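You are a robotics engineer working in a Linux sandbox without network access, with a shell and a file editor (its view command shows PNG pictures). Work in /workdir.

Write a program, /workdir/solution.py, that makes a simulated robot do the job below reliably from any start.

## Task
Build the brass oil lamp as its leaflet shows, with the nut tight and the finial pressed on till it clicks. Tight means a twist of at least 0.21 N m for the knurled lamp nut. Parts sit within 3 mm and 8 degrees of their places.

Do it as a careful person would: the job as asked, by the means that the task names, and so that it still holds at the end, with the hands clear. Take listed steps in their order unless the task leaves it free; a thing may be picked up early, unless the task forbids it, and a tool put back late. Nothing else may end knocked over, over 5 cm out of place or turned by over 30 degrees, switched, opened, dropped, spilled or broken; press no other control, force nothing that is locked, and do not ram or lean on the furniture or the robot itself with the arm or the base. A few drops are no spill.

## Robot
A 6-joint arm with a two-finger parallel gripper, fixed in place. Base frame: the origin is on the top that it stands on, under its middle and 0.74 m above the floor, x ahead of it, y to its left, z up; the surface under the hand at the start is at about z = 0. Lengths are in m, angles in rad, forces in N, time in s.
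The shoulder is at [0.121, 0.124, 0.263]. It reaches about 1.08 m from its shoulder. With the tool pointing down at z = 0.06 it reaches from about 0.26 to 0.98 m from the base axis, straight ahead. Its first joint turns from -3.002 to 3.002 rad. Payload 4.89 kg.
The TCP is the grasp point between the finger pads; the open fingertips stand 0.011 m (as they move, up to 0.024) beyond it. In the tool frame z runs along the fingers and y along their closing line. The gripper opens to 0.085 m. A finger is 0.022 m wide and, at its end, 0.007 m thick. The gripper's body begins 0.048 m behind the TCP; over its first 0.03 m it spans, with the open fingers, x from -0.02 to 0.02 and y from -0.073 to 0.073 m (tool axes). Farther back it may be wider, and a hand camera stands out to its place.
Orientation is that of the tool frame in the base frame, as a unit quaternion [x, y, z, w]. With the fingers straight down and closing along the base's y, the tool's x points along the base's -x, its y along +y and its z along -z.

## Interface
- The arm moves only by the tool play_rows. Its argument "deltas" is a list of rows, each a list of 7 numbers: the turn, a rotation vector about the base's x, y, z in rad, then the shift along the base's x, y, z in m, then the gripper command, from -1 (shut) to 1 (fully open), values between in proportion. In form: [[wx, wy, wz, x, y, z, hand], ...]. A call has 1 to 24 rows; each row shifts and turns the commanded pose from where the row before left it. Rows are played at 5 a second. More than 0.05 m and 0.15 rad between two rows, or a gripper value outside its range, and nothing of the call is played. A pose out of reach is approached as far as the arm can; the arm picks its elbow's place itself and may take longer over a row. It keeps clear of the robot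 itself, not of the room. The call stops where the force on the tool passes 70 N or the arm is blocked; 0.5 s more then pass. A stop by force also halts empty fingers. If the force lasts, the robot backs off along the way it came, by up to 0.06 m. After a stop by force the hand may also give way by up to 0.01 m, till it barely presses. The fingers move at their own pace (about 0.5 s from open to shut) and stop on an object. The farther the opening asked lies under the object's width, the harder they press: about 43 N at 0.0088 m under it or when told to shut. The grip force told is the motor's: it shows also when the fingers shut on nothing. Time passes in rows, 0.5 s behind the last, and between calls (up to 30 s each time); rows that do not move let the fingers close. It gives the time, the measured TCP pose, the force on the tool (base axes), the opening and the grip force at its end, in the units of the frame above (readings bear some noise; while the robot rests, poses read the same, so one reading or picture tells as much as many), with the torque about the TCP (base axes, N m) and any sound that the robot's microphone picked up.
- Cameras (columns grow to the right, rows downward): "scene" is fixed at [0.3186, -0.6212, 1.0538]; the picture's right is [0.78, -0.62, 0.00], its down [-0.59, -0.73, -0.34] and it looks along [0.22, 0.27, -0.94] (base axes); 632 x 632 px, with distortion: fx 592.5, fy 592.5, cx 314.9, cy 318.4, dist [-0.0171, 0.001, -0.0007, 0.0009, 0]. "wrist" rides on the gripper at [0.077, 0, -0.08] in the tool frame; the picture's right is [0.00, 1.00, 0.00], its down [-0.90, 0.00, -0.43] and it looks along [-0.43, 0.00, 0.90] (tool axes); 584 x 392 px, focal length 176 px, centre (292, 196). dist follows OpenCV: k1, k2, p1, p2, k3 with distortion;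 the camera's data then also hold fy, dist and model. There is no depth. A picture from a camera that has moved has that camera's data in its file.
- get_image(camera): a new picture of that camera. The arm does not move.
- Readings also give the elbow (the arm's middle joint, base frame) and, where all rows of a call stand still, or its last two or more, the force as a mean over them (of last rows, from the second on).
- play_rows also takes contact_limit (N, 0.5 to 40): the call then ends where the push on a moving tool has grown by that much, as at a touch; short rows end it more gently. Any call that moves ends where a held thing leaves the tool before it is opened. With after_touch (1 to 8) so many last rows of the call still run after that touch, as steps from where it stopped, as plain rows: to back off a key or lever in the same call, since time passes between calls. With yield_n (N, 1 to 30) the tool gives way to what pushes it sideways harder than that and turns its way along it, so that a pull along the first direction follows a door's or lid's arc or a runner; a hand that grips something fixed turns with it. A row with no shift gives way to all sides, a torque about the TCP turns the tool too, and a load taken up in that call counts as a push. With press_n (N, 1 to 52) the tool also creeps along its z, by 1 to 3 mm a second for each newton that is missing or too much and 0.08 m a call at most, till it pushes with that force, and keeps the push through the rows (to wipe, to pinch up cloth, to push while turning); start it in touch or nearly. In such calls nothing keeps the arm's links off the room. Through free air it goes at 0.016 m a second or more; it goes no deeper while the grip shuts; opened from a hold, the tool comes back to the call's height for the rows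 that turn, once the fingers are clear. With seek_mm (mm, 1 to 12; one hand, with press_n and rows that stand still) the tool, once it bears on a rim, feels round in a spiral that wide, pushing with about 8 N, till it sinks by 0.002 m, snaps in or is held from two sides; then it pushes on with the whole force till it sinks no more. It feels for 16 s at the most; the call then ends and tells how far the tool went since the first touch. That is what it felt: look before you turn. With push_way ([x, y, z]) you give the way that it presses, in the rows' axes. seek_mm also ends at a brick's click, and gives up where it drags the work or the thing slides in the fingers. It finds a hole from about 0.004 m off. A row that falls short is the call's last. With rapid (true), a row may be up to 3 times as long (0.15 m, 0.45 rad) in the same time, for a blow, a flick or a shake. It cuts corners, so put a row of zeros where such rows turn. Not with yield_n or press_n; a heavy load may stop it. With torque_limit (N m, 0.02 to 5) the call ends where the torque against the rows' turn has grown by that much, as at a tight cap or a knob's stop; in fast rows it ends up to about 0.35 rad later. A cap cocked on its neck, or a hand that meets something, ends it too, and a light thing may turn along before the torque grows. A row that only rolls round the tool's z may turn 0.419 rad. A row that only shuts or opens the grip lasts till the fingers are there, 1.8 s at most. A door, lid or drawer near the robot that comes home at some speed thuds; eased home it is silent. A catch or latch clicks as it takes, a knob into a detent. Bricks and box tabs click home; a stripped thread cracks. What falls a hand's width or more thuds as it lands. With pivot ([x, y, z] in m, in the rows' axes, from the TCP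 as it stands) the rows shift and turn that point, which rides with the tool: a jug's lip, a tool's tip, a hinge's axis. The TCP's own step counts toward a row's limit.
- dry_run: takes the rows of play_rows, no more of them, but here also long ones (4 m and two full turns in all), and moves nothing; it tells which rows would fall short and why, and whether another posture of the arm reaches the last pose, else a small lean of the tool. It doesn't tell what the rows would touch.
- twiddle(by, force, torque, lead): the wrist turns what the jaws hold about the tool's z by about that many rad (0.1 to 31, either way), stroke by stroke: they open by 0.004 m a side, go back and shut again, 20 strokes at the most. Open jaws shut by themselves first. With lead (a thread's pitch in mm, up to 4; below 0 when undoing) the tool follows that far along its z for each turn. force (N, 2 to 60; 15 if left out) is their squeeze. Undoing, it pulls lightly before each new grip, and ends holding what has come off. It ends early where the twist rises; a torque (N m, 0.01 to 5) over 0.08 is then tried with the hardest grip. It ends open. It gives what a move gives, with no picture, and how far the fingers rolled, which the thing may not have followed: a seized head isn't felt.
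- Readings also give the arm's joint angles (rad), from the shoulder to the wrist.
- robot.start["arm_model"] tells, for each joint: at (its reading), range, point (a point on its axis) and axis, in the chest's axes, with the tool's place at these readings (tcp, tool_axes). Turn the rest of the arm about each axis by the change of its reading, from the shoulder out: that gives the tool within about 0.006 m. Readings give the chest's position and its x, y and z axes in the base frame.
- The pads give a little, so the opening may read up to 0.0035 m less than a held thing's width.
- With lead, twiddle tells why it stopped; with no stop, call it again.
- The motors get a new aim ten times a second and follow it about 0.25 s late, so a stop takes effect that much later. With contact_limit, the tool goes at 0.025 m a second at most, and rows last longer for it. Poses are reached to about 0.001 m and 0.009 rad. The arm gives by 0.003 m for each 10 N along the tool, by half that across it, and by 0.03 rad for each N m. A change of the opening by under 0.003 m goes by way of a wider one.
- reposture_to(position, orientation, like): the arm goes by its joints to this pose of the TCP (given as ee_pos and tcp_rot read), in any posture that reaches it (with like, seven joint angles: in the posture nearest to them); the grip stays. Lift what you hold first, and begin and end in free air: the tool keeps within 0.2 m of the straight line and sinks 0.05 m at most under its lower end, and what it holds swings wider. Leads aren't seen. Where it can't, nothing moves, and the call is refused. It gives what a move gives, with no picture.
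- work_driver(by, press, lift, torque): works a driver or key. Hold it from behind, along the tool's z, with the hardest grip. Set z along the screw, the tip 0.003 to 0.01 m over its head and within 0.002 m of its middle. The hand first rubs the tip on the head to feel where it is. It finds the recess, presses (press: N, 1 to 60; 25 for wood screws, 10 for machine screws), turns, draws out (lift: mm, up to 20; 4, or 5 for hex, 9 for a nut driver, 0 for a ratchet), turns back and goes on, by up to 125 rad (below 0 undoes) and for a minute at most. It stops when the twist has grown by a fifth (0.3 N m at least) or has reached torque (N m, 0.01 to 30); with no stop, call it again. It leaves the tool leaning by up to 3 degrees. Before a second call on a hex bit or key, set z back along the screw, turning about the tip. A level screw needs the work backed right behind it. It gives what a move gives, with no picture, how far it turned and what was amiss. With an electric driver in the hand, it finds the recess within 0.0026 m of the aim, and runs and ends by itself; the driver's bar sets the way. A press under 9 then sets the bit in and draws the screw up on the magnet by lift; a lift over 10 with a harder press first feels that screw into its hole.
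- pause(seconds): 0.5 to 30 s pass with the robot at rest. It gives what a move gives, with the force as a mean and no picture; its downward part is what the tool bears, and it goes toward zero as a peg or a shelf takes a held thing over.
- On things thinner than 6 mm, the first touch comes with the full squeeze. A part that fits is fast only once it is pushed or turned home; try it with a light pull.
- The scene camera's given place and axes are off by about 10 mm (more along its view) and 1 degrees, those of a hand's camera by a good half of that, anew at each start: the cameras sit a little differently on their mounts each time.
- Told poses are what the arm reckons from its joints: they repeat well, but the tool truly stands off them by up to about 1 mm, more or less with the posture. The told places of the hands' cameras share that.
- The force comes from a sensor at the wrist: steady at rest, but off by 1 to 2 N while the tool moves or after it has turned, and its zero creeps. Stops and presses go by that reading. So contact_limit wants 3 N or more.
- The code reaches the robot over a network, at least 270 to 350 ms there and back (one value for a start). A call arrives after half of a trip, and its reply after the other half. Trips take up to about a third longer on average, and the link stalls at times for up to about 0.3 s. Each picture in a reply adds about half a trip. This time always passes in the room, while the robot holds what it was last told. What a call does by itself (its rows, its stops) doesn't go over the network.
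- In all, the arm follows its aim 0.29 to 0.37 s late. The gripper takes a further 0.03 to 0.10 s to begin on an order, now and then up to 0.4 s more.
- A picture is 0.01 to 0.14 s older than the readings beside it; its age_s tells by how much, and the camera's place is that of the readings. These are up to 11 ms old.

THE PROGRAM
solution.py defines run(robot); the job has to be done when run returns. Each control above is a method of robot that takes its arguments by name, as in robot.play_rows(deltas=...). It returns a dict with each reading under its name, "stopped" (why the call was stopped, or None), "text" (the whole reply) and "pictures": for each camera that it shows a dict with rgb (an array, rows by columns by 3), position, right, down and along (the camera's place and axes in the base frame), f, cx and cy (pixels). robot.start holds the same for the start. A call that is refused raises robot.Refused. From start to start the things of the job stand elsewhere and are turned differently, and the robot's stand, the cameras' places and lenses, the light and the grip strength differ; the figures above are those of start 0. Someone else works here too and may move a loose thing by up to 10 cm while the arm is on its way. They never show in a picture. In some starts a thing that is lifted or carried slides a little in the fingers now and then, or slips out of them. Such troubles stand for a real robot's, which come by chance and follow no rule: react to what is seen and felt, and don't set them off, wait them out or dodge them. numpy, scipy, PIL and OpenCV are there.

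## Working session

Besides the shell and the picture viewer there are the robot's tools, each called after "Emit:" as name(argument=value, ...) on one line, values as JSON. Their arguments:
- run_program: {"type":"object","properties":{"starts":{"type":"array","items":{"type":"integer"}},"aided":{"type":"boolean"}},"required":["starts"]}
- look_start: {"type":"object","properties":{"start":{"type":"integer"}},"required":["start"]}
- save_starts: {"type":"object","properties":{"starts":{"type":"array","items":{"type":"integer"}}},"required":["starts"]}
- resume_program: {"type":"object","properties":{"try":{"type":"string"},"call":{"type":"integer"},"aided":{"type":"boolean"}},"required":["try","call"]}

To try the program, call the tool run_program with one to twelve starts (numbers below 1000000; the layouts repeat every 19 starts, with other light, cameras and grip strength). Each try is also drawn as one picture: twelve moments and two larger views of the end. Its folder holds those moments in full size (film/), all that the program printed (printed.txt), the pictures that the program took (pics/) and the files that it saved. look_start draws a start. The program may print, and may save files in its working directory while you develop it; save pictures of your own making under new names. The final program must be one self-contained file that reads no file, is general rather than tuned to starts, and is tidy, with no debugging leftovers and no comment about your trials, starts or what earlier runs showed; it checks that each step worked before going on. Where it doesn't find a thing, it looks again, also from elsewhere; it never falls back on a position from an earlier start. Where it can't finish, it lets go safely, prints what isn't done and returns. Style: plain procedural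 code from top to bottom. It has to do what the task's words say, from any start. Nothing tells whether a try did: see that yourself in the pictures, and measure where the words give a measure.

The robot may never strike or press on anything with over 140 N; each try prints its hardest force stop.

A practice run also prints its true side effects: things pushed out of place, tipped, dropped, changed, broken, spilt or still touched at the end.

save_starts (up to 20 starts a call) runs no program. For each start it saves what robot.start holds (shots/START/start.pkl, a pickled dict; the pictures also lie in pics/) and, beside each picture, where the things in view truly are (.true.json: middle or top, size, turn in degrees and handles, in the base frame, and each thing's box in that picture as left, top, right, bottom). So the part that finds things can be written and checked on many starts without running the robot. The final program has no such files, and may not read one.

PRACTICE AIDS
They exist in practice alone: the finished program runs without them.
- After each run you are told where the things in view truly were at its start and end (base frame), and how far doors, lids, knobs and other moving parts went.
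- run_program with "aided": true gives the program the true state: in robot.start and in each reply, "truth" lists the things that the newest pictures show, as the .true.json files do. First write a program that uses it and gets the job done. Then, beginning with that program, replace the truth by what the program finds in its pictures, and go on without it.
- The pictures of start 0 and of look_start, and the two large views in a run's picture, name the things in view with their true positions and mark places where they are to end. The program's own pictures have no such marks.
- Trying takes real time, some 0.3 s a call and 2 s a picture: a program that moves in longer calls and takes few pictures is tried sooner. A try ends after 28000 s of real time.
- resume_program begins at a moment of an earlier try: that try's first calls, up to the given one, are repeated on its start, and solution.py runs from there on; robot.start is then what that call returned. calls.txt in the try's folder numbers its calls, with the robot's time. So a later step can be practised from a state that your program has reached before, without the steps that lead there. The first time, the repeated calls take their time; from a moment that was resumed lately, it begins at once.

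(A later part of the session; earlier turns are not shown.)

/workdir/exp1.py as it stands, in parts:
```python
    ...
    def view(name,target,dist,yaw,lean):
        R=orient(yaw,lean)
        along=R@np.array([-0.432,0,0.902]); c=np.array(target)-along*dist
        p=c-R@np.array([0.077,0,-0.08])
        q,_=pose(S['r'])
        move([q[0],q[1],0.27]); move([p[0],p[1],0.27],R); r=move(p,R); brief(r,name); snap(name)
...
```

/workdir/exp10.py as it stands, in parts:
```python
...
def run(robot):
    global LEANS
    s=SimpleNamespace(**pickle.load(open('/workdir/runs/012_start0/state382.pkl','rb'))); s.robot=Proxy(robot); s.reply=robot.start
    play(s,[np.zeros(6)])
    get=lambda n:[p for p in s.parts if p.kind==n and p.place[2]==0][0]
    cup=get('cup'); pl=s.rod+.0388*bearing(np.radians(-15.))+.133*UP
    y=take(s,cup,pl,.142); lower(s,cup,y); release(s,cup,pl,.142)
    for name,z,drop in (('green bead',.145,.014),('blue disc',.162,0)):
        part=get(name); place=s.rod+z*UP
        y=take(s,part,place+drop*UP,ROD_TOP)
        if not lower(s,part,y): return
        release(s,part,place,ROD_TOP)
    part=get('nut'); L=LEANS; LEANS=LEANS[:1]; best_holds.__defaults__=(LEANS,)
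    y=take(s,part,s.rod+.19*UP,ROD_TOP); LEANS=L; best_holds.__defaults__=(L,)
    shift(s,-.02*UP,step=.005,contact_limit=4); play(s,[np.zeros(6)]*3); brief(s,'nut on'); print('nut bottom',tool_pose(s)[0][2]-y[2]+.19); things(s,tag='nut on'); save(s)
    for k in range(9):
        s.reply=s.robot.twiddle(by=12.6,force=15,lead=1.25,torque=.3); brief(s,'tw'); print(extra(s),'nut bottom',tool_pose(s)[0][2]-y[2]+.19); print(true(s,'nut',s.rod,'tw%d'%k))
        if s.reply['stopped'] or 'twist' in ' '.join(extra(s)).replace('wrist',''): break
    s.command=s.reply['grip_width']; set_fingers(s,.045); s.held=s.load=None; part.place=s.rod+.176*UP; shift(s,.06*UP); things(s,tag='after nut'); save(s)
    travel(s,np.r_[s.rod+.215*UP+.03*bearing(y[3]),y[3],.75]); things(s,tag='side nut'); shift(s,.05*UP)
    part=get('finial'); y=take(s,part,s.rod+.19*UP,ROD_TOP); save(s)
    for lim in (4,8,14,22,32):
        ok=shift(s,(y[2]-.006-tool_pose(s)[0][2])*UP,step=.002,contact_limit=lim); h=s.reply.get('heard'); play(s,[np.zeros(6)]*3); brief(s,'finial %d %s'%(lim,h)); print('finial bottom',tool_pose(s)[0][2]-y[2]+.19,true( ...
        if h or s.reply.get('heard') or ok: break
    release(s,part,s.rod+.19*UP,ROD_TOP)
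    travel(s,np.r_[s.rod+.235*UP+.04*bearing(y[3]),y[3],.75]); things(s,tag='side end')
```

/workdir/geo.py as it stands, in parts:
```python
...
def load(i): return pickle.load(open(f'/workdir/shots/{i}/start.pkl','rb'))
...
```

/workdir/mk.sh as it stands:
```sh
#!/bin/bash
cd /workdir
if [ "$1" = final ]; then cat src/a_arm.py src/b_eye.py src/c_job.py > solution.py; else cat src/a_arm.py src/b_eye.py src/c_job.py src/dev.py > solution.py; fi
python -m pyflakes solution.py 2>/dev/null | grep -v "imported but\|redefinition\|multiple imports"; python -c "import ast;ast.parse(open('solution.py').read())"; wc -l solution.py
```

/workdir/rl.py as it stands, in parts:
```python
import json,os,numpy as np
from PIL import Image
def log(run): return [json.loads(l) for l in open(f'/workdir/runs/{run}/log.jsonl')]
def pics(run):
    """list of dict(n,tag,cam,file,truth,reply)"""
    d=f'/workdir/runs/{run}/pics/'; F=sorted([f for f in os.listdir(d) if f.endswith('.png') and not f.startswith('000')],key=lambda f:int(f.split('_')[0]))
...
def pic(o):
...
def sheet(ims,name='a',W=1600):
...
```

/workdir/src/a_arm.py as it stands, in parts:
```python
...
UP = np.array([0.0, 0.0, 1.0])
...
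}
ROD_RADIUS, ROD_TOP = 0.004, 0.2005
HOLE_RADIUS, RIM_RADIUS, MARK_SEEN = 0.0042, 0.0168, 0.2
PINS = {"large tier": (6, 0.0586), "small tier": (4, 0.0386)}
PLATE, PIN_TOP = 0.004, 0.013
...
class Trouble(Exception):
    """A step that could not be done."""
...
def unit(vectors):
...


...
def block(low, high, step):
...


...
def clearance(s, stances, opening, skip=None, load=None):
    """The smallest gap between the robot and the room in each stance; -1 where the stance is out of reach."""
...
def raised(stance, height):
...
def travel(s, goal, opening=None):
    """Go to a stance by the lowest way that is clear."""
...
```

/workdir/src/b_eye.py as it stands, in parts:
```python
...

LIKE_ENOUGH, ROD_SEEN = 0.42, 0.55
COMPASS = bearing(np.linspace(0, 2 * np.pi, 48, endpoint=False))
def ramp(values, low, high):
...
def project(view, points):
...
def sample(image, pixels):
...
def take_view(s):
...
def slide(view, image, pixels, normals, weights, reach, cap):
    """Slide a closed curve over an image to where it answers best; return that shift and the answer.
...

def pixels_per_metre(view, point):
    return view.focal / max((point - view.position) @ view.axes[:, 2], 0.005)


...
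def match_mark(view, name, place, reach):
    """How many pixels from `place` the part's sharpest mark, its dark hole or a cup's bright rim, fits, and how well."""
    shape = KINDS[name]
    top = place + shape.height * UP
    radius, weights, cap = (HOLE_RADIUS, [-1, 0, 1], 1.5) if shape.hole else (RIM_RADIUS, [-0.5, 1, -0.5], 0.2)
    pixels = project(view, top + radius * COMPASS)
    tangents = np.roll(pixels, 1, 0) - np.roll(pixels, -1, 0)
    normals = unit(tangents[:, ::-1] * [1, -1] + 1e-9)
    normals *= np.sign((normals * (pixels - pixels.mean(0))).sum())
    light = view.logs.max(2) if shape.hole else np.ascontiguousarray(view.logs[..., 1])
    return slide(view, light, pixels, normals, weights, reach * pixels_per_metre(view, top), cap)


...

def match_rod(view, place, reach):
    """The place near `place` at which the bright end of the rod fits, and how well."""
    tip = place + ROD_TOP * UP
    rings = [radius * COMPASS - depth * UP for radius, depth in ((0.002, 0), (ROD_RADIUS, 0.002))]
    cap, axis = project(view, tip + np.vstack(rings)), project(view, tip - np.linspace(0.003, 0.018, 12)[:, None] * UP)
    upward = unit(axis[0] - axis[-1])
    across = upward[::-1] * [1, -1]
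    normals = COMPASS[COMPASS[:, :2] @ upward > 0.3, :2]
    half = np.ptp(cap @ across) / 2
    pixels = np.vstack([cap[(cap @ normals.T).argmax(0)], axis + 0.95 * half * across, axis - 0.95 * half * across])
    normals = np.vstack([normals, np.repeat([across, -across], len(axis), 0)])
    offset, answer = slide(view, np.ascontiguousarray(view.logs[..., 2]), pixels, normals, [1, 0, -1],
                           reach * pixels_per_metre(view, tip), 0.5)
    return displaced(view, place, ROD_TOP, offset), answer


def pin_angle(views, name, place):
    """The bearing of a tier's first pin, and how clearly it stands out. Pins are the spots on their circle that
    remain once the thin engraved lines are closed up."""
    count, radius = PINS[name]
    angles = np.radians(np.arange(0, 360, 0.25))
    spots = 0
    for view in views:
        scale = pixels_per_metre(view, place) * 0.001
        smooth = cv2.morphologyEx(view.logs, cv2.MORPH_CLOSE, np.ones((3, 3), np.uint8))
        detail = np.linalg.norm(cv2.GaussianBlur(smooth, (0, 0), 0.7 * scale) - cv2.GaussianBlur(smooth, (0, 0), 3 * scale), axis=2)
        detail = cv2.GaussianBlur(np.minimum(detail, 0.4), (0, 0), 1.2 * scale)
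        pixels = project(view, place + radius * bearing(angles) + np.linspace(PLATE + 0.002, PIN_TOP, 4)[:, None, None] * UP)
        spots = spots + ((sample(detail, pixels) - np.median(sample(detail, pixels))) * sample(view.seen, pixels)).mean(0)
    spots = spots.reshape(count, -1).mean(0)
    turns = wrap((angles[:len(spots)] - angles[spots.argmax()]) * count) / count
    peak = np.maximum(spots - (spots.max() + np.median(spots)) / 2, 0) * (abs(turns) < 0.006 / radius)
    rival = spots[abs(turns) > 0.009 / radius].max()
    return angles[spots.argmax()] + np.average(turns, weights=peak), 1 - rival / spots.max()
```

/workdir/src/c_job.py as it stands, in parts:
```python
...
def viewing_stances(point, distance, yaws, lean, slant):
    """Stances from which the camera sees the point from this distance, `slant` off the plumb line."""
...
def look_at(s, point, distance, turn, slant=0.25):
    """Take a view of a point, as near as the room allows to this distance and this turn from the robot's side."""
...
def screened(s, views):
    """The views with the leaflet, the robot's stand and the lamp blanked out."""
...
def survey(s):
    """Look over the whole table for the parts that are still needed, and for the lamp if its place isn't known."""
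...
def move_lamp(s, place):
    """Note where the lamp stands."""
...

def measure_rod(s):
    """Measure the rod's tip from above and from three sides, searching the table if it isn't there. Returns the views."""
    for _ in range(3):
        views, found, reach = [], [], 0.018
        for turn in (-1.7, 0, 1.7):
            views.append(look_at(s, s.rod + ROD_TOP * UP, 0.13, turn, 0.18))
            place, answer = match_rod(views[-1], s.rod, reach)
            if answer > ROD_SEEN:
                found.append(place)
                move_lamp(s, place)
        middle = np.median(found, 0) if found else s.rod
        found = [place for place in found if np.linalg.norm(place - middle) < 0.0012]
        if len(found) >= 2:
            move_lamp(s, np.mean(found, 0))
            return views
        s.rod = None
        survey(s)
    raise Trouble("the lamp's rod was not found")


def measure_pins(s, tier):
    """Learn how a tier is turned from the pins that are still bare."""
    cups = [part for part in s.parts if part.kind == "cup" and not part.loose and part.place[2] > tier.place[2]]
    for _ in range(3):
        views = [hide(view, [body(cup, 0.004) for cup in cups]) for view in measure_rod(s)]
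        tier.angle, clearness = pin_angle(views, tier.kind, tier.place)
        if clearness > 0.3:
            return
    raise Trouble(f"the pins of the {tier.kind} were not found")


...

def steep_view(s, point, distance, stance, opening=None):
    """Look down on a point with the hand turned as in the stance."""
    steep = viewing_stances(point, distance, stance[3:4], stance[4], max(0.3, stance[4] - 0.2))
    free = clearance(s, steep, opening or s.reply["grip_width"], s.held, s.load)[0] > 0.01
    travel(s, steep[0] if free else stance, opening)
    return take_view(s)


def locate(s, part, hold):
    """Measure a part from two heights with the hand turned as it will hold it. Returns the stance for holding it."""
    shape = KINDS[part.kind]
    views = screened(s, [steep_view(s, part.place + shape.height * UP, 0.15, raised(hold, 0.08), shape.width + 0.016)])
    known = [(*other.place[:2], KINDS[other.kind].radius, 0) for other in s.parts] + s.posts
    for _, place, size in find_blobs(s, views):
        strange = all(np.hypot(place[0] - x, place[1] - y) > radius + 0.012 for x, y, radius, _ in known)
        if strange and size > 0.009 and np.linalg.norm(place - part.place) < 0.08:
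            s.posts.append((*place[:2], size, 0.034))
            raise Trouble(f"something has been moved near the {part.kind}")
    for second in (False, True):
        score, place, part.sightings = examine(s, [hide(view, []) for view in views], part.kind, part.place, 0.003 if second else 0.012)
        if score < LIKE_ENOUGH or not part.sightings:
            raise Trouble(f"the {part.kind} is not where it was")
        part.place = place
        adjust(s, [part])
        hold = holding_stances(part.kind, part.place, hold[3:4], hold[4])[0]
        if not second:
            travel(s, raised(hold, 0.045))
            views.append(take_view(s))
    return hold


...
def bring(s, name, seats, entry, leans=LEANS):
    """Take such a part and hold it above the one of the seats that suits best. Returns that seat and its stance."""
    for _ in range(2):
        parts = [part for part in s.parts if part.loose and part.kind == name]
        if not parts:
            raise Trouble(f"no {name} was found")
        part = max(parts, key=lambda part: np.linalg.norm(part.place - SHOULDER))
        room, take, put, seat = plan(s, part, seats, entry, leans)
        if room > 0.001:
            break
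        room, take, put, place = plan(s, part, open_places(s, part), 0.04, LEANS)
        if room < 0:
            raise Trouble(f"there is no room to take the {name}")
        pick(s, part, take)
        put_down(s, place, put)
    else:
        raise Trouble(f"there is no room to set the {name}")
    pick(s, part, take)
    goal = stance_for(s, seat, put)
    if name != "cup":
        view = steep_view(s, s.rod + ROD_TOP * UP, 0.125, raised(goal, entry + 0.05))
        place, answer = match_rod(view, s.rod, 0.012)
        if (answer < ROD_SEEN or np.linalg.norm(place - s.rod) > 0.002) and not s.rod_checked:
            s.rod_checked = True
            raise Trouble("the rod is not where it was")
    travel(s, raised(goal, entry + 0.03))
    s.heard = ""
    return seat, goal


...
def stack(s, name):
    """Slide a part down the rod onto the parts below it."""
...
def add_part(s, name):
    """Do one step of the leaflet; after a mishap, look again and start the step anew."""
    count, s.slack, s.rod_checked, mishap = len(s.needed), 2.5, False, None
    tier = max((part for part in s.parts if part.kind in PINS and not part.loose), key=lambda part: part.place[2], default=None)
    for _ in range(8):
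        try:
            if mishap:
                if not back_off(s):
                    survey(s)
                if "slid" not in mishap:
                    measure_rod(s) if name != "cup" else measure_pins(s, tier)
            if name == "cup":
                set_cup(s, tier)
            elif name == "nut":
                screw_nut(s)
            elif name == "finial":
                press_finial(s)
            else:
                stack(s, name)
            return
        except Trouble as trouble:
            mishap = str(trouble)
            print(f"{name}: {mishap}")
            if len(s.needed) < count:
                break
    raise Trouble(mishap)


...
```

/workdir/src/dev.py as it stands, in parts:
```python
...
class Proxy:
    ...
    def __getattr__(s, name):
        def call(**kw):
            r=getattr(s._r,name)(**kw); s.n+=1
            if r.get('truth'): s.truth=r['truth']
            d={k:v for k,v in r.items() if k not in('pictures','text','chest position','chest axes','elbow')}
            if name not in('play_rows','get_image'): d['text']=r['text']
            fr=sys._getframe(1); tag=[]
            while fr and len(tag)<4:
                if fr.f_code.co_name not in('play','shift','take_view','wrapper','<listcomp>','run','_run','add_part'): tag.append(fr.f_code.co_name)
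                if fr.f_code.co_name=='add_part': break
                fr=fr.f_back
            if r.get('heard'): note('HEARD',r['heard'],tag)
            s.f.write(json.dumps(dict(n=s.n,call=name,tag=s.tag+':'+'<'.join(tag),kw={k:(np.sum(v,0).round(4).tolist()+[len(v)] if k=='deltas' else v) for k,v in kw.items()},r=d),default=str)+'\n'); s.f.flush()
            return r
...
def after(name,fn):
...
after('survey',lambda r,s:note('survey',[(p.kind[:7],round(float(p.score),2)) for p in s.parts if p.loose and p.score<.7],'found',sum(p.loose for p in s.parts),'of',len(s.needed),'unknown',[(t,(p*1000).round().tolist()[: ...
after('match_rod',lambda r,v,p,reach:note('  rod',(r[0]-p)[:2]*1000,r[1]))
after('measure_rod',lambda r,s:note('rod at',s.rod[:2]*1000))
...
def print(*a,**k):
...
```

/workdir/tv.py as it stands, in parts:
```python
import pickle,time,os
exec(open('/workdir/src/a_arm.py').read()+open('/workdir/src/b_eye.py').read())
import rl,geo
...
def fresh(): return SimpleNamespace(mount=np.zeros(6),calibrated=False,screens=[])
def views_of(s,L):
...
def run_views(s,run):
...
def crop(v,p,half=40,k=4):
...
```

View /workdir/v/a.png

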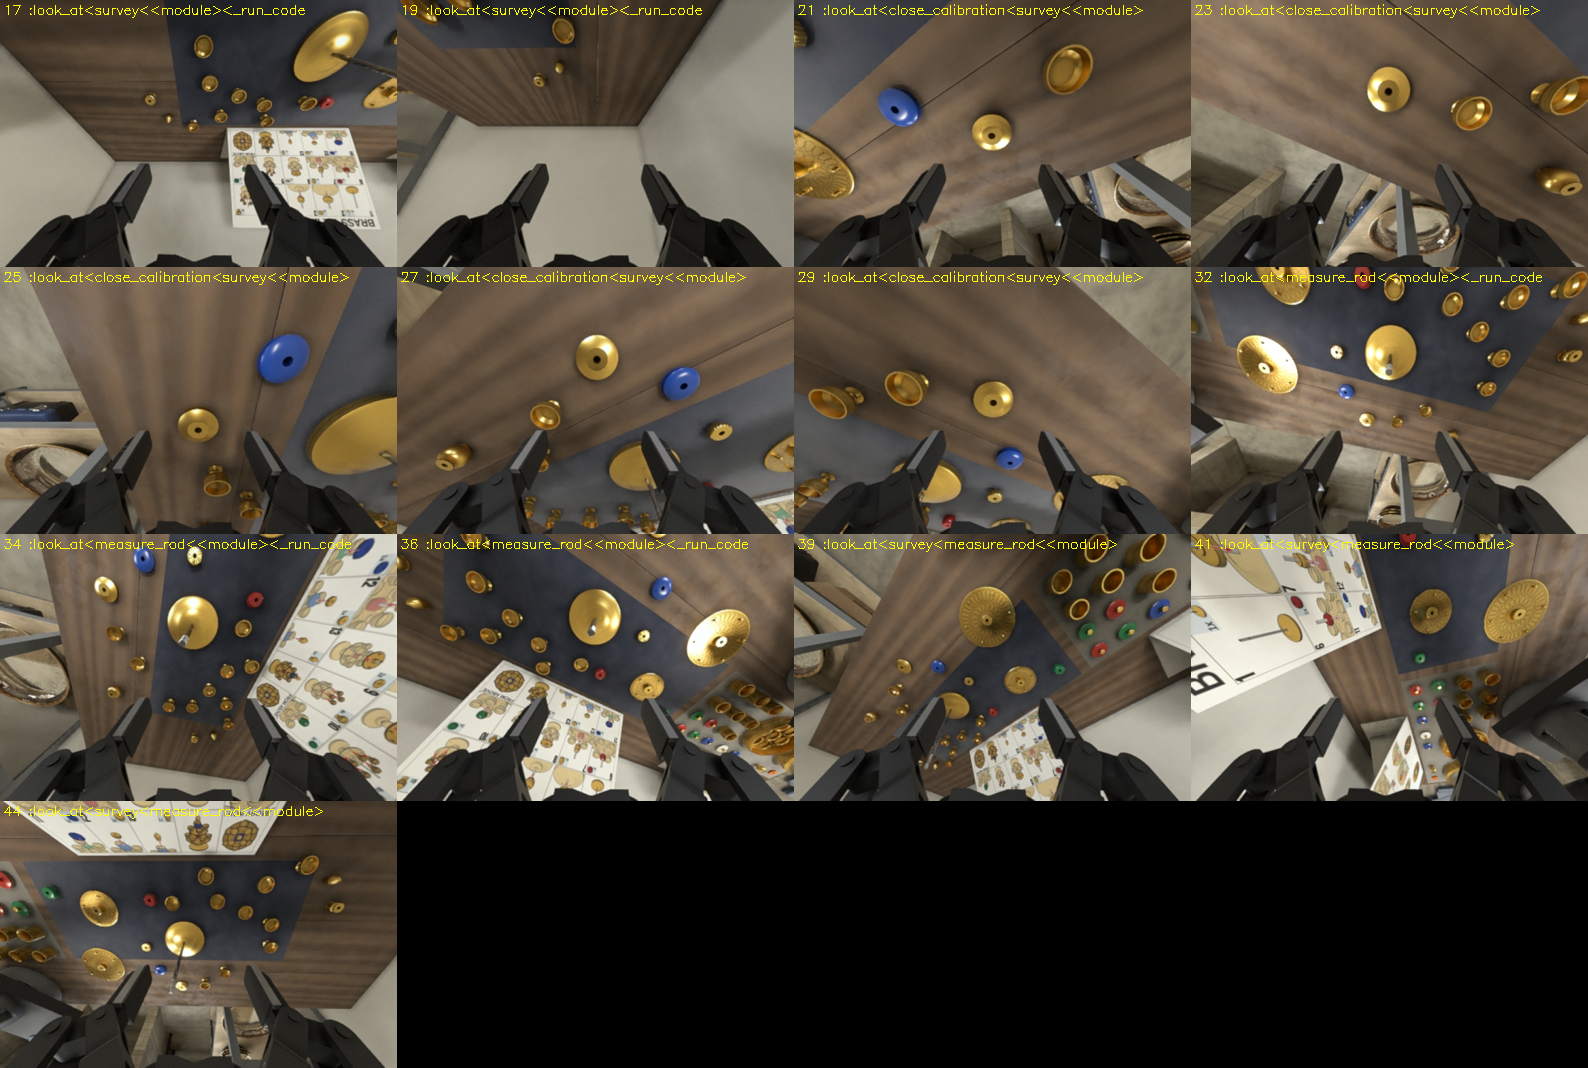

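```bash
cd /workdir && cat > tv2.py <<'E'
from tv import *
s=fresh(); s.wood=np.array([.17,.22]); s.mount=np.array([2.4,-4.5,7.78,-0.74,-14.85,-3.61])/1000; s.calibrated=True
V=[v for v in run_views(s,'015_start1') if v.n in(32,34,36,55,57,59)]
rod=np.array([.622,-.291,0]); ims=[];ims2=[];ims3=[]
for v in V:
    im,dots=crop(v,rod+.2*UP,32,4); dots(rod+.2*UP+.004*COMPASS); f,a=match_rod(v,rod,.018); dots(f+.2*UP+.004*COMPASS,(255,0,0)); ims.append(im); print(v.n,(f-rod)*1000,a,match_rod(v,rod,.004))
    rgb=v.rgb; v.rgb=np.dstack([(v.logs[...,2]-3)*100]*3); ims2.append(crop(v,rod+.2*UP,32,4)[0])
    v.rgb=np.dstack([(v.logs[...,2]-v.logs[...,0]+1.5)*150]*3); ims3.append(crop(v,rod+.2*UP,32,4)[0])
rl.sheet(ims+ims2+ims3)
E
python tv2.py
```

```text
32 [ 1.9  17.37  0.  ] 0.8325384273085483 (array([ 0.62, -0.29,  0.  ]), 0.6041504837745844)
34 [-1.47  4.35  0.  ] 0.7397468256395917 (array([ 0.62, -0.29,  0.  ]), 0.7394978501075922)
36 [-3.14 -3.8   0.  ] 0.6459514263064362 (array([ 0.62, -0.29,  0.  ]), 0.6459952731465184)
55 [ 1.41 15.97  0.  ] 0.8121873898939653 (array([ 0.62, -0.29,  0.  ]), 0.5234764922748912)
57 [-1.99  3.54  0.  ] 0.7927936098792336 (array([ 0.62, -0.29,  0.  ]), 0.7927957339720293)
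59 [-3.2  -3.92  0.  ] 0.6311800263144753 (array([ 0.62, -0.29,  0.  ]), 0.5623863393610175)
```

View /workdir/v/a.png

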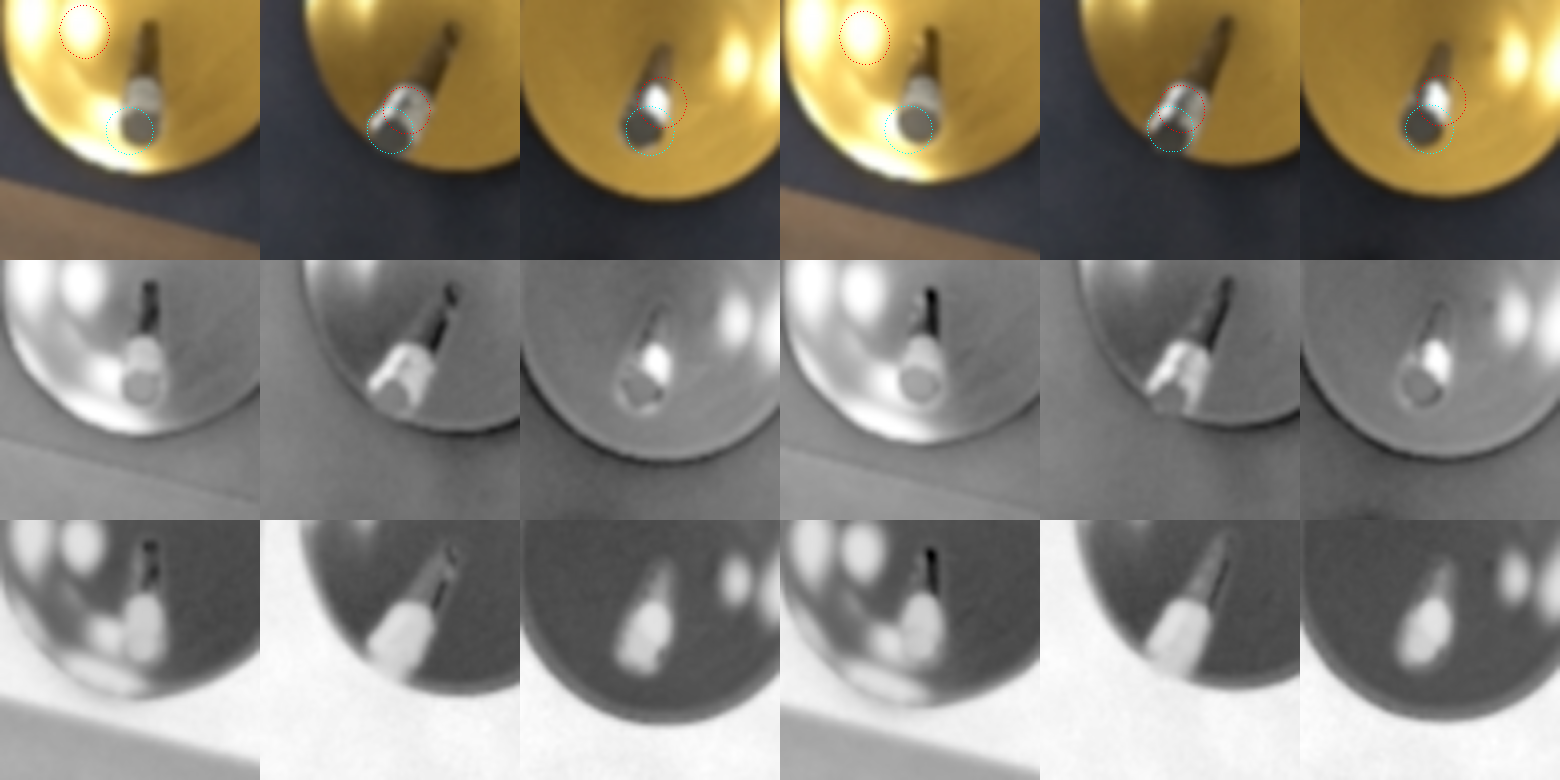

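```bash
cd /workdir && cat > tv2.py <<'E'
from tv import *
s=fresh(); s.wood=np.array([.22,.25]); s.mount=pickle.load(open('v/mount0.pkl','rb')); s.calibrated=True
W=views_of(s,[l for l in pickle.load(open('runs/004_start0/log.pkl','rb')) if l['name'].startswith('rod')])
rod=np.array([.6166,-.26,0])+[.0017,-.00105,0]; ims=[]
for v in W:
    im,dots=crop(v,rod+.19*UP,43,6)
    for r,z in ((.003,.2005),(.004,.199),(.004,.18),(.004,.17)): dots(rod+z*UP+r*COMPASS)
    ims.append(im)
rl.sheet(ims)
E
python tv2.py
```

```text
(no output)
```

View /workdir/v/a.png

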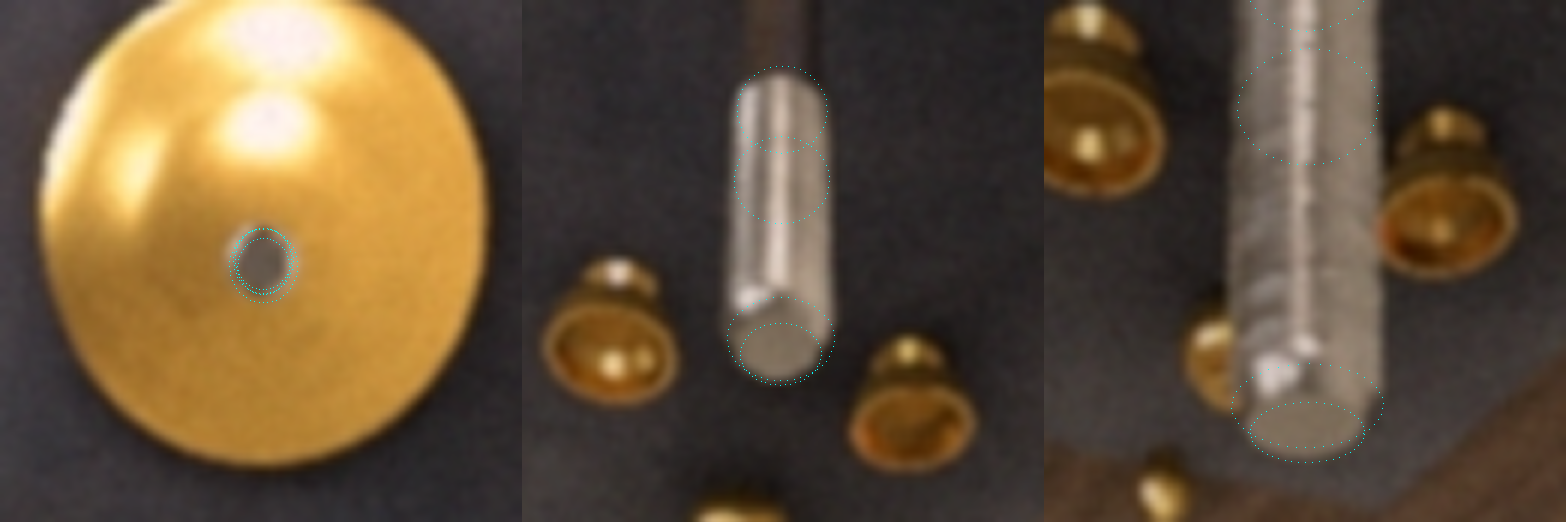

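```bash
cd /workdir && python - <<'E'
t=open('src/b_eye.py').read()
def rep(a,b):
    global t
    assert t.count(a)==1,a
    t=t.replace(a,b)
a=t.index('def match_rod'); b=t.index('def pin_angle')
t=t[:a]+'''def rod_answers(view, places):
    """For each place: how well the rod's steel end fits there, grey within and with an edge all round."""
    rings = np.vstack([radius * COMPASS + (ROD_TOP - depth) * UP for radius, depth in ROD_END])
    hull = cv2.convexHull(project(view, places.mean(0) + rings).astype(np.float32))[:, 0]
    lengths = np.linalg.norm(hull - np.roll(hull, 1, 0), axis=1).cumsum()
    steps = np.linspace(0, lengths[-1], 60, endpoint=False)
    pixels = np.stack([np.interp(steps, lengths, column, period=lengths[-1]) for column in hull.T], 1)
    normals, tips = outward(pixels), project(view, np.vstack([places, places.mean(0)]) + ROD_END_MIDDLE * UP)
    core, inside, outside = (sample(view.rgb, (tips[:-1] - tips[-1])[:, None] + pixels + step * normals) for step in (-2, -1, 1))
    edges = np.sqrt(np.linalg.norm(inside - outside, axis=2) / (20 + (inside + outside).mean(2)))
    grey = ramp(np.log((core[..., 2] + 8) / (core[..., 0] + 8)) + view.wood.sum(), -0.05, 0.15)
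    return (edges * grey).mean(1)


def match_rod(views, place, reach):
    """The place near `place` at which the rod fits these views best, and how well it does in each."""
    for span, step in ((reach, 0.0006), (0.003, 0.0004), (0.0004, 0.0001)):
        places = place + block((-span, -span, 0), (span, span, 0), step)
        answers = np.array([rod_answers(view, places) for view in views])
        best = answers.sum(0).argmax()
        place = places[best]
    return place, answers[:, best]


'''+t[b:]
rep('''    tangents = np.roll(pixels, 1, 0) - np.roll(pixels, -1, 0)
    normals = unit(tangents[:, ::-1] * [1, -1] + 1e-9)
    normals *= np.sign((normals * (pixels - pixels.mean(0))).sum())
''','')
rep("slide(view, light, pixels, normals, weights,","slide(view, light, pixels, outward(pixels), weights,")
rep('''def pixels_per_metre''','''def outward(pixels):
    """The normals of a closed curve."""
    tangents = np.roll(pixels, 1, 0) - np.roll(pixels, -1, 0)
    normals = unit(tangents[:, ::-1] * [1, -1] + 1e-9)
    return normals * np.sign((normals * (pixels - pixels.mean(0))).sum())


def pixels_per_metre''')
rep("def rod_answers(view, places)","def rod_answers(s, view, places)")
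rep("view.wood.sum()","s.wood.sum()")
rep("def match_rod(views,","def match_rod(s, views,")
rep("[rod_answers(view, places)","[rod_answers(s, view, places)")
rep("ROD_END_MIDDLE * UP","(ROD_TOP - 0.012) * UP")
open('src/b_eye.py','w').write(t)
t=open('src/a_arm.py').read()
rep("ROD_RADIUS, ROD_TOP = 0.004, 0.2005\n","ROD_RADIUS, ROD_TOP = 0.004, 0.2005\nROD_END = ((0.003, 0), (ROD_RADIUS, 0.002), (ROD_RADIUS, 0.029))\n")
open('src/a_arm.py','w').write(t)
E
cat > tv2.py <<'E'
from tv import *
def rep(s,v,rod):
    f,a=match_rod(s,[v],rod+[.002,.003,0],.012); d=f-rod; h=unit((rod-v.position)*[1,1,0])
    print(v.tag[:18],'el',round(np.degrees(np.arcsin(unit(v.position-rod-.2*UP)[2]))),'d',round(np.linalg.norm(v.position-rod-.2*UP),2),'depth %.1f side %.1f'%(d@h*1000,np.cross(h,d)[2]*1000),'%.2f'%a[0],'null %.2f %.2f'%tuple(match_rod(s,[v],rod+k*np.cross(h,UP),.012)[1][0] for k in(.025,-.025)))
s=fresh(); s.wood=np.array([.22,.25]); s.mount=pickle.load(open('v/mount0.pkl','rb')); s.calibrated=True
V=run_views(s,'012_start0'); W=views_of(s,pickle.load(open('runs/004_start0/log.pkl','rb')))
rod=np.array([.6166,-.26,0])+[.0017,-.00105,0]
for v in W+V:
    if v.tag.startswith(('rod','tier ','after')) and 'cup' not in v.tag: rep(s,v,rod)
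for v in [v for v in V if v.tag=='after cup'][::2]: rep(s,v,rod)
s=fresh(); s.wood=np.array([.17,.22]); s.mount=np.array([2.4,-4.5,7.78,-0.74,-14.85,-3.61])/1000; s.calibrated=True
V=[v for v in run_views(s,'015_start1') if 'look_at<measure' in v.tag]
for k in (0,3,6): f,a=match_rod(s,V[k:k+3],np.array([.63,-.28,0]),.018); print(f*1000,a)
for v in V[:6]: rep(s,v,f)
E
python tv2.py
```

```text
rod_top el 88 d 0.13 depth -0.6 side -0.8 0.34 null 0.25 0.29
rod_side el 47 d 0.08 depth -0.3 side -0.2 0.76 null 0.31 0.28
rod_side2 el 31 d 0.06 depth 0.1 side -0.1 0.59 null 0.24 0.21
after collar el 27 d 0.14 depth 0.5 side 0.2 0.53 null 0.23 0.34
after large balust el 28 d 0.14 depth 1.1 side 0.3 0.57 null 0.30 0.35
after large tier el 31 d 0.14 depth 1.0 side 0.1 0.59 null 0.31 0.35
tier large tier el 80 d 0.12 depth -0.9 side -0.8 0.53 null 0.15 0.19
tier large tier el 80 d 0.13 depth 0.5 side 0.1 0.59 null 0.12 0.33
after red bead el 29 d 0.14 depth 0.8 side 0.1 0.55 null 0.32 0.36
after small balust el 40 d 0.15 depth 0.9 side -0.1 0.62 null 0.33 0.28
after small tier el 59 d 0.16 depth -1.1 side -0.4 0.54 null 0.45 0.29
tier small tier el 81 d 0.13 depth -0.2 side -0.1 0.56 null 0.16 0.15
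tier small tier el 80 d 0.13 depth -1.1 side 0.4 0.56 null 0.13 0.29
after cup el 13 d 0.16 depth -14.2 side -0.4 0.44 null 0.19 0.25
after cup el 21 d 0.13 depth 5.1 side 11.9 0.28 null 0.27 0.26
after cup el 38 d 0.08 depth -0.1 side -0.4 0.53 null 0.15 0.44
after cup el 42 d 0.16 depth 0.2 side 0.2 0.59 null 0.24 0.66
after cup el 65 d 0.12 depth -0.5 side -1.0 0.59 null 0.01 0.27
[ 622.9 -291.8    0. ] [0.3  0.54 0.48]
[ 622.7 -292.2    0. ] [0.29 0.53 0.49]
[ 622.9 -292.     0. ] [0.34 0.52 0.5 ]
:look_at<measure_r el 77 d 0.12 depth -1.7 side 0.3 0.47 null 0.44 0.23
:look_at<measure_r el 73 d 0.13 depth -0.4 side -0.1 0.54 null 0.26 0.27
:look_at<measure_r el 80 d 0.12 depth -0.5 side -0.2 0.51 null 0.27 0.24
:look_at<measure_r el 78 d 0.12 depth -1.8 side 0.1 0.50 null 0.29 0.25
:look_at<measure_r el 73 d 0.13 depth -0.2 side -0.3 0.54 null 0.26 0.26
:look_at<measure_r el 80 d 0.12 depth -0.6 side -0.1 0.50 null 0.26 0.25
```

```bash
cd /workdir && python - <<'E'
t=open('src/c_job.py').read()
def rep(a,b):
    global t
    assert t.count(a)==1,a
    t=t.replace(a,b)
a=t.index('def measure_rod'); b=t.index('def measure_pins')
t=t[:a]+'''def measure_rod(s):
    """Measure the rod's end from three sides, searching the table if it isn't there. Returns the views."""
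    for attempt in range(3):
        views = [look_at(s, s.rod + ROD_TOP * UP, 0.135, turn + 0.5 * attempt, 0.65) for turn in (-2, -0.3, 1.6)]
        place, answers = match_rod(s, views, s.rod, 0.02)
        if np.median(answers) > ROD_SEEN:
            move_lamp(s, place)
            return views
        s.rod = None
        survey(s)
    raise Trouble("the lamp's rod was not found")


'''+t[b:]
a=t.index('    if name != "cup":\n        view = steep_view'); b=t.index('    travel(s, raised(goal, entry + 0.03))')
t=t[:a]+t[b:]
a=t.index('def steep_view'); b=t.index('def locate')
t=t[:a]+t[b:]
rep('''    views = screened(s, [steep_view(s, part.place + shape.height * UP, 0.15, raised(hold, 0.08), shape.width + 0.016)])
''','''    steep = viewing_stances(part.place + shape.height * UP, 0.15, hold[3:4], hold[4], max(0.3, hold[4] - 0.2))
    free = clearance(s, steep, shape.width + 0.016)[0] > 0.01
    travel(s, steep[0] if free else raised(hold, 0.08), shape.width + 0.016)
    views = screened(s, [take_view(s)])
''')
rep("count, s.slack, s.rod_checked, mishap = len(s.needed), 2.5, False, None","count, s.slack, mishap = len(s.needed), 2.5, None")
open('src/c_job.py','w').write(t)
t=open('src/b_eye.py').read()
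rep("ROD_SEEN = 0.42, 0.55","ROD_SEEN = 0.42, 0.38")
open('src/b_eye.py','w').write(t)
t=open('src/dev.py').read()
rep("after('match_rod',lambda r,v,p,reach:","after('match_rod',lambda r,s,v,p,reach:")
rep("if fr.f_code.co_name=='add_part': break","if fr.f_code.co_name in('add_part','run'): break")
open('src/dev.py','w').write(t)
E
./mk.sh
```

```text
1246 solution.py
```

Emit:
run_program(starts=[1,2,3,4], aided=true)

```text
start 1: the program ran to its end; ended at 855 s after 392 calls; force stops 0; side effects: none; picture: runs/016_start1/film.png
truly, at the start (base frame, m): lamp foot middle [0.622, -0.291, 0.1], turned -143.0 degrees; wide brass collar middle [0.462, -0.421, 0.007], turned 57.0 degrees; large baluster middle [0.668, -0.606, 0.016], turned 79.0 degrees; large lamp tier middle [0.329, -0.156, 0.008], turned 17.0 degrees; oil cup middle [0.633, -0.471, 0.014], turned -169.0 degrees; oil cup middle [0.793, -0.207, 0.014], turned 153.0 degrees; oil cup middle [0.808, -0.344, 0.014], turned -72.0 degrees; oil cup middle [0.688, -0.191, 0.014], turned -23.0 degrees; oil cup middle [0.798, -0.487, 0.014], turned 107.0 degrees; oil cup middle [0.838, -0.424, 0.014], turned 118.0 degrees; red enamel bead middle [0.647, -0.142, 0.009], turned -63.0 degrees; small baluster middle [0.986, -0.504, 0.012], turned 100.0 degrees; small lamp tier middle [0.517, -0.052, 0.008], turned 161.0 degrees; oil cup middle [0.543, -0.465, 0.014], turned 114.0 degrees; oil cup middle [0.973, -0.355, 0.014], turned -124.0 degrees; oil cup middle [0.774, -0.271, 0.014], turned -144.0 degrees
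truly, at the end (base frame, m): lamp foot middle [0.622, -0.291, 0.1], turned -143.0 degrees; wide brass collar middle [0.622, -0.291, 0.033], turned 58.0 degrees; large lamp tier middle [0.622, -0.291, 0.08], turned 100.0 degrees; oil cup middle [0.633, -0.471, 0.014], turned -169.0 degrees; oil cup middle [0.793, -0.207, 0.014], turned 153.0 degrees; oil cup middle [0.808, -0.344, 0.014], turned -72.0 degrees; oil cup middle [0.688, -0.191, 0.014], turned -23.0 degrees; oil cup middle [0.798, -0.487, 0.014], turned 107.0 degrees; oil cup middle [0.838, -0.424, 0.014], turned 118.0 degrees; red enamel bead middle [0.647, -0.142, 0.009], turned -63.0 degrees; small baluster middle [0.986, -0.504, 0.012], turned 100.0 degrees; small lamp tier middle [0.517, -0.052, 0.008], turned 161.0 degrees; oil cup middle [0.543, -0.465, 0.014], turned 114.0 degrees; oil cup middle [0.974, -0.359, 0.014], turned -130.0 degrees; oil cup middle [0.774, -0.271, 0.014], turned -144.0 degrees; oil cup middle [0.883, -0.323, 0.014], turned 177.0 degrees
large tier: the large tier has slid in the fingers
large tier: the large tier is not where it was
cup: the cup finds no seat
cup: the cup finds no seat
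cup: the cup has slid in the fingers
cup: the cup has slid in the fingers
cup: the cup finds no seat
cup: the cup has slid in the fingers
cup: the cup has slid in the fingers
cup: the cup finds no seat
Stopped: the cup finds no seat. Not done: cup, cup, cup, cup, cup, cup, red bead, small baluster, small tier, cup, cup, cup, cup, green bead, blue disc, nut, finial.

start 2: the program ran to its end; ended at 840 s after 357 calls; force stops 0; side effects: none; picture: runs/016_start2/film.png
truly, at the start (base frame, m): lamp foot middle [0.571, -0.419, 0.1], turned 118.0 degrees; wide brass collar middle [0.443, -0.218, 0.007], turned 117.0 degrees; large baluster middle [0.838, -0.259, 0.016], turned 8.0 degrees; large lamp tier middle [0.387, -0.079, 0.008], turned -56.0 degrees; oil cup middle [0.696, -0.481, 0.014], turned 12.0 degrees; oil cup middle [0.81, -0.641, 0.014], turned -3.0 degrees; oil cup middle [0.784, -0.353, 0.014], turned 128.0 degrees; oil cup middle [0.888, -0.347, 0.014], turned -80.0 degrees; oil cup middle [0.522, -0.161, 0.014], turned 167.0 degrees; oil cup middle [0.986, -0.278, 0.014], turned 47.0 degrees; red enamel bead middle [0.613, -0.196, 0.009], turned -17.0 degrees; small baluster middle [0.878, -0.447, 0.012], turned 176.0 degrees; small lamp tier middle [0.516, 0.093, 0.008], turned -84.0 degrees; oil cup middle [0.498, -0.325, 0.014], turned 169.0 degrees; oil cup middle [0.756, -0.442, 0.014], turned -54.0 degrees; oil cup middle [0.647, -0.577, 0.014], turned 12.0 degrees
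truly, at the end (base frame, m): lamp foot middle [0.571, -0.419, 0.1], turned 118.0 degrees; wide brass collar middle [0.57, -0.42, 0.033], turned 54.0 degrees; large baluster middle [0.571, -0.42, 0.056], turned -59.0 degrees; large lamp tier middle [0.387, -0.079, 0.008], turned -56.0 degrees; oil cup middle [0.696, -0.481, 0.014], turned 12.0 degrees; oil cup middle [0.81, -0.641, 0.014], turned -3.0 degrees; oil cup middle [0.784, -0.353, 0.014], turned 128.0 degrees; oil cup middle [0.888, -0.347, 0.014], turned -80.0 degrees; oil cup middle [0.522, -0.161, 0.014], turned 167.0 degrees; oil cup middle [0.986, -0.278, 0.014], turned 47.0 degrees; red enamel bead middle [0.613, -0.196, 0.009], turned -17.0 degrees; small baluster middle [0.878, -0.447, 0.012], turned 176.0 degrees; small lamp tier middle [0.516, 0.093, 0.008], turned -84.0 degrees; oil cup middle [0.498, -0.325, 0.014], turned 169.0 degrees; oil cup middle [0.756, -0.442, 0.014], turned -54.0 degrees; oil cup middle [0.647, -0.577, 0.014], turned 12.0 degrees
large baluster: the large baluster has slid in the fingers
large baluster: the large baluster has slid in the fingers
large tier: the large tier is not where it was
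large tier: the large tier is not where it was
large tier: the large tier is not where it was
large tier: the large tier is not where it was
large tier: the large tier is not where it was
large tier: the large tier is not where it was
large tier: the large tier is not where it was
large tier: the large tier is not where it was
Stopped: the large tier is not where it was. Not done: large tier, cup, cup, cup, cup, cup, cup, red bead, small baluster, small tier, cup, cup, cup, cup, green bead, blue disc, nut, finial.

start 3: the program ran to its end; ended at 280 s after 132 calls; force stops 0; side effects: lamp tier big is still touched; picture: runs/016_start3/film.png
truly, at the start (base frame, m): lamp foot middle [0.252, -0.52, 0.1], turned -90.0 degrees; wide brass collar middle [0.072, -0.649, 0.007], turned 85.0 degrees; large baluster middle [0.242, -0.726, 0.016], turned 91.0 degrees; large lamp tier middle [0.225, -0.25, 0.008], turned 9.0 degrees; oil cup middle [0.111, -0.418, 0.014], turned 29.0 degrees; oil cup middle [0.403, -0.679, 0.014], turned 44.0 degrees; oil cup middle [0.323, -0.944, 0.014], turned -150.0 degrees; oil cup middle [0.102, -0.778, 0.014], turned 37.0 degrees; oil cup middle [0.207, -0.648, 0.014], turned 95.0 degrees; oil cup middle [0.085, -0.862, 0.014], turned 71.0 degrees; red enamel bead middle [0.095, -0.34, 0.009], turned -89.0 degrees; small baluster middle [0.353, -0.533, 0.012], turned -14.0 degrees; small lamp tier middle [0.46, -0.205, 0.008], turned 122.0 degrees; oil cup middle [0.315, -0.771, 0.014], turned 170.0 degrees; oil cup middle [0.37, -0.84, 0.014], turned -152.0 degrees; oil cup middle [0.361, -0.609, 0.014], turned -111.0 degrees
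truly, at the end (base frame, m): lamp foot middle [0.253, -0.544, 0.11], turned -86.0 degrees; wide brass collar middle [0.25, -0.53, 0.045], turned 80.0 degrees; large baluster middle [0.251, -0.536, 0.067], turned 79.0 degrees; large lamp tier middle [0.251, -0.515, 0.25], turned 62.0 degrees; oil cup middle [0.111, -0.418, 0.014], turned 29.0 degrees; oil cup middle [0.403, -0.679, 0.014], turned 44.0 degrees; oil cup middle [0.323, -0.944, 0.014], turned -150.0 degrees; oil cup middle [0.102, -0.778, 0.014], turned 37.0 degrees; oil cup middle [0.207, -0.648, 0.014], turned 95.0 degrees; oil cup middle [0.085, -0.862, 0.014], turned 71.0 degrees; red enamel bead middle [0.095, -0.34, 0.009], turned -89.0 degrees; small baluster middle [0.353, -0.533, 0.012], turned -14.0 degrees; small lamp tier middle [0.46, -0.205, 0.008], turned 122.0 degrees; oil cup middle [0.315, -0.771, 0.014], turned 170.0 degrees; oil cup middle [0.37, -0.84, 0.014], turned -152.0 degrees; oil cup middle [0.361, -0.609, 0.014], turned -111.0 degrees
large tier: the large tier has slid in the fingers
large tier: no clear way for the arm
large tier: no clear way for the arm
large tier: no clear way for the arm
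large tier: no clear way for the arm
large tier: no clear way for the arm
large tier: no clear way for the arm
large tier: no clear way for the arm
Stopped: no clear way for the arm. Not done: large tier, cup, cup, cup, cup, cup, cup, red bead, small baluster, small tier, cup, cup, cup, cup, green bead, blue disc, nut, finial.
The hand could not be cleared: no clear way for the arm.

start 4: the program ran to its end; ended at 598 s after 217 calls; force stops 0; side effects: none; picture: runs/016_start4/film.png
truly, at the start (base frame, m): lamp foot middle [0.198, -0.582, 0.1], turned 88.0 degrees; wide brass collar middle [0.062, -0.534, 0.007], turned -70.0 degrees; large baluster middle [0.2, -0.705, 0.016], turned -80.0 degrees; large lamp tier middle [0.066, -0.315, 0.008], turned 39.0 degrees; oil cup middle [0.336, -0.794, 0.014], turned -99.0 degrees; oil cup middle [0.251, -0.83, 0.014], turned 41.0 degrees; oil cup middle [0.326, -0.913, 0.014], turned 58.0 degrees; oil cup middle [0.107, -0.941, 0.014], turned 58.0 degrees; oil cup middle [0.399, -0.931, 0.014], turned 80.0 degrees; oil cup middle [0.232, -0.963, 0.014], turned 49.0 degrees; red enamel bead middle [0.32, -0.427, 0.009], turned -123.0 degrees; small baluster middle [0.064, -0.741, 0.012], turned -39.0 degrees; small lamp tier middle [0.372, -0.243, 0.008], turned 79.0 degrees; oil cup middle [0.395, -0.853, 0.014], turned -154.0 degrees; oil cup middle [0.378, -0.707, 0.014], turned 93.0 degrees; oil cup middle [0.128, -0.705, 0.014], turned 7.0 degrees
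truly, at the end (base frame, m): lamp foot middle [0.198, -0.582, 0.1], turned 88.0 degrees; wide brass collar middle [0.062, -0.534, 0.007], turned -70.0 degrees; large baluster middle [0.2, -0.705, 0.016], turned -80.0 degrees; large lamp tier middle [0.066, -0.315, 0.008], turned 39.0 degrees; oil cup middle [0.336, -0.794, 0.014], turned -99.0 degrees; oil cup middle [0.251, -0.83, 0.014], turned 41.0 degrees; oil cup middle [0.326, -0.913, 0.014], turned 58.0 degrees; oil cup middle [0.107, -0.941, 0.014], turned 58.0 degrees; oil cup middle [0.399, -0.931, 0.014], turned 80.0 degrees; oil cup middle [0.232, -0.963, 0.014], turned 49.0 degrees; red enamel bead middle [0.32, -0.427, 0.009], turned -123.0 degrees; small baluster middle [0.064, -0.741, 0.012], turned -39.0 degrees; small lamp tier middle [0.372, -0.243, 0.008], turned 79.0 degrees; oil cup middle [0.395, -0.853, 0.014], turned -154.0 degrees; oil cup middle [0.378, -0.707, 0.014], turned 93.0 degrees; oil cup middle [0.128, -0.705, 0.014], turned 7.0 degrees
collar: the collar is not where it was
collar: the collar is not where it was
collar: the collar is not where it was
collar: the collar is not where it was
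collar: the collar is not where it was
collar: the collar is not where it was
collar: the collar is not where it was
collar: the collar is not where it was
Stopped: the collar is not where it was. Not done: collar, large baluster, large tier, cup, cup, cup, cup, cup, cup, red bead, small baluster, small tier, cup, cup, cup, cup, green bead, blue disc, nut, finial.
```

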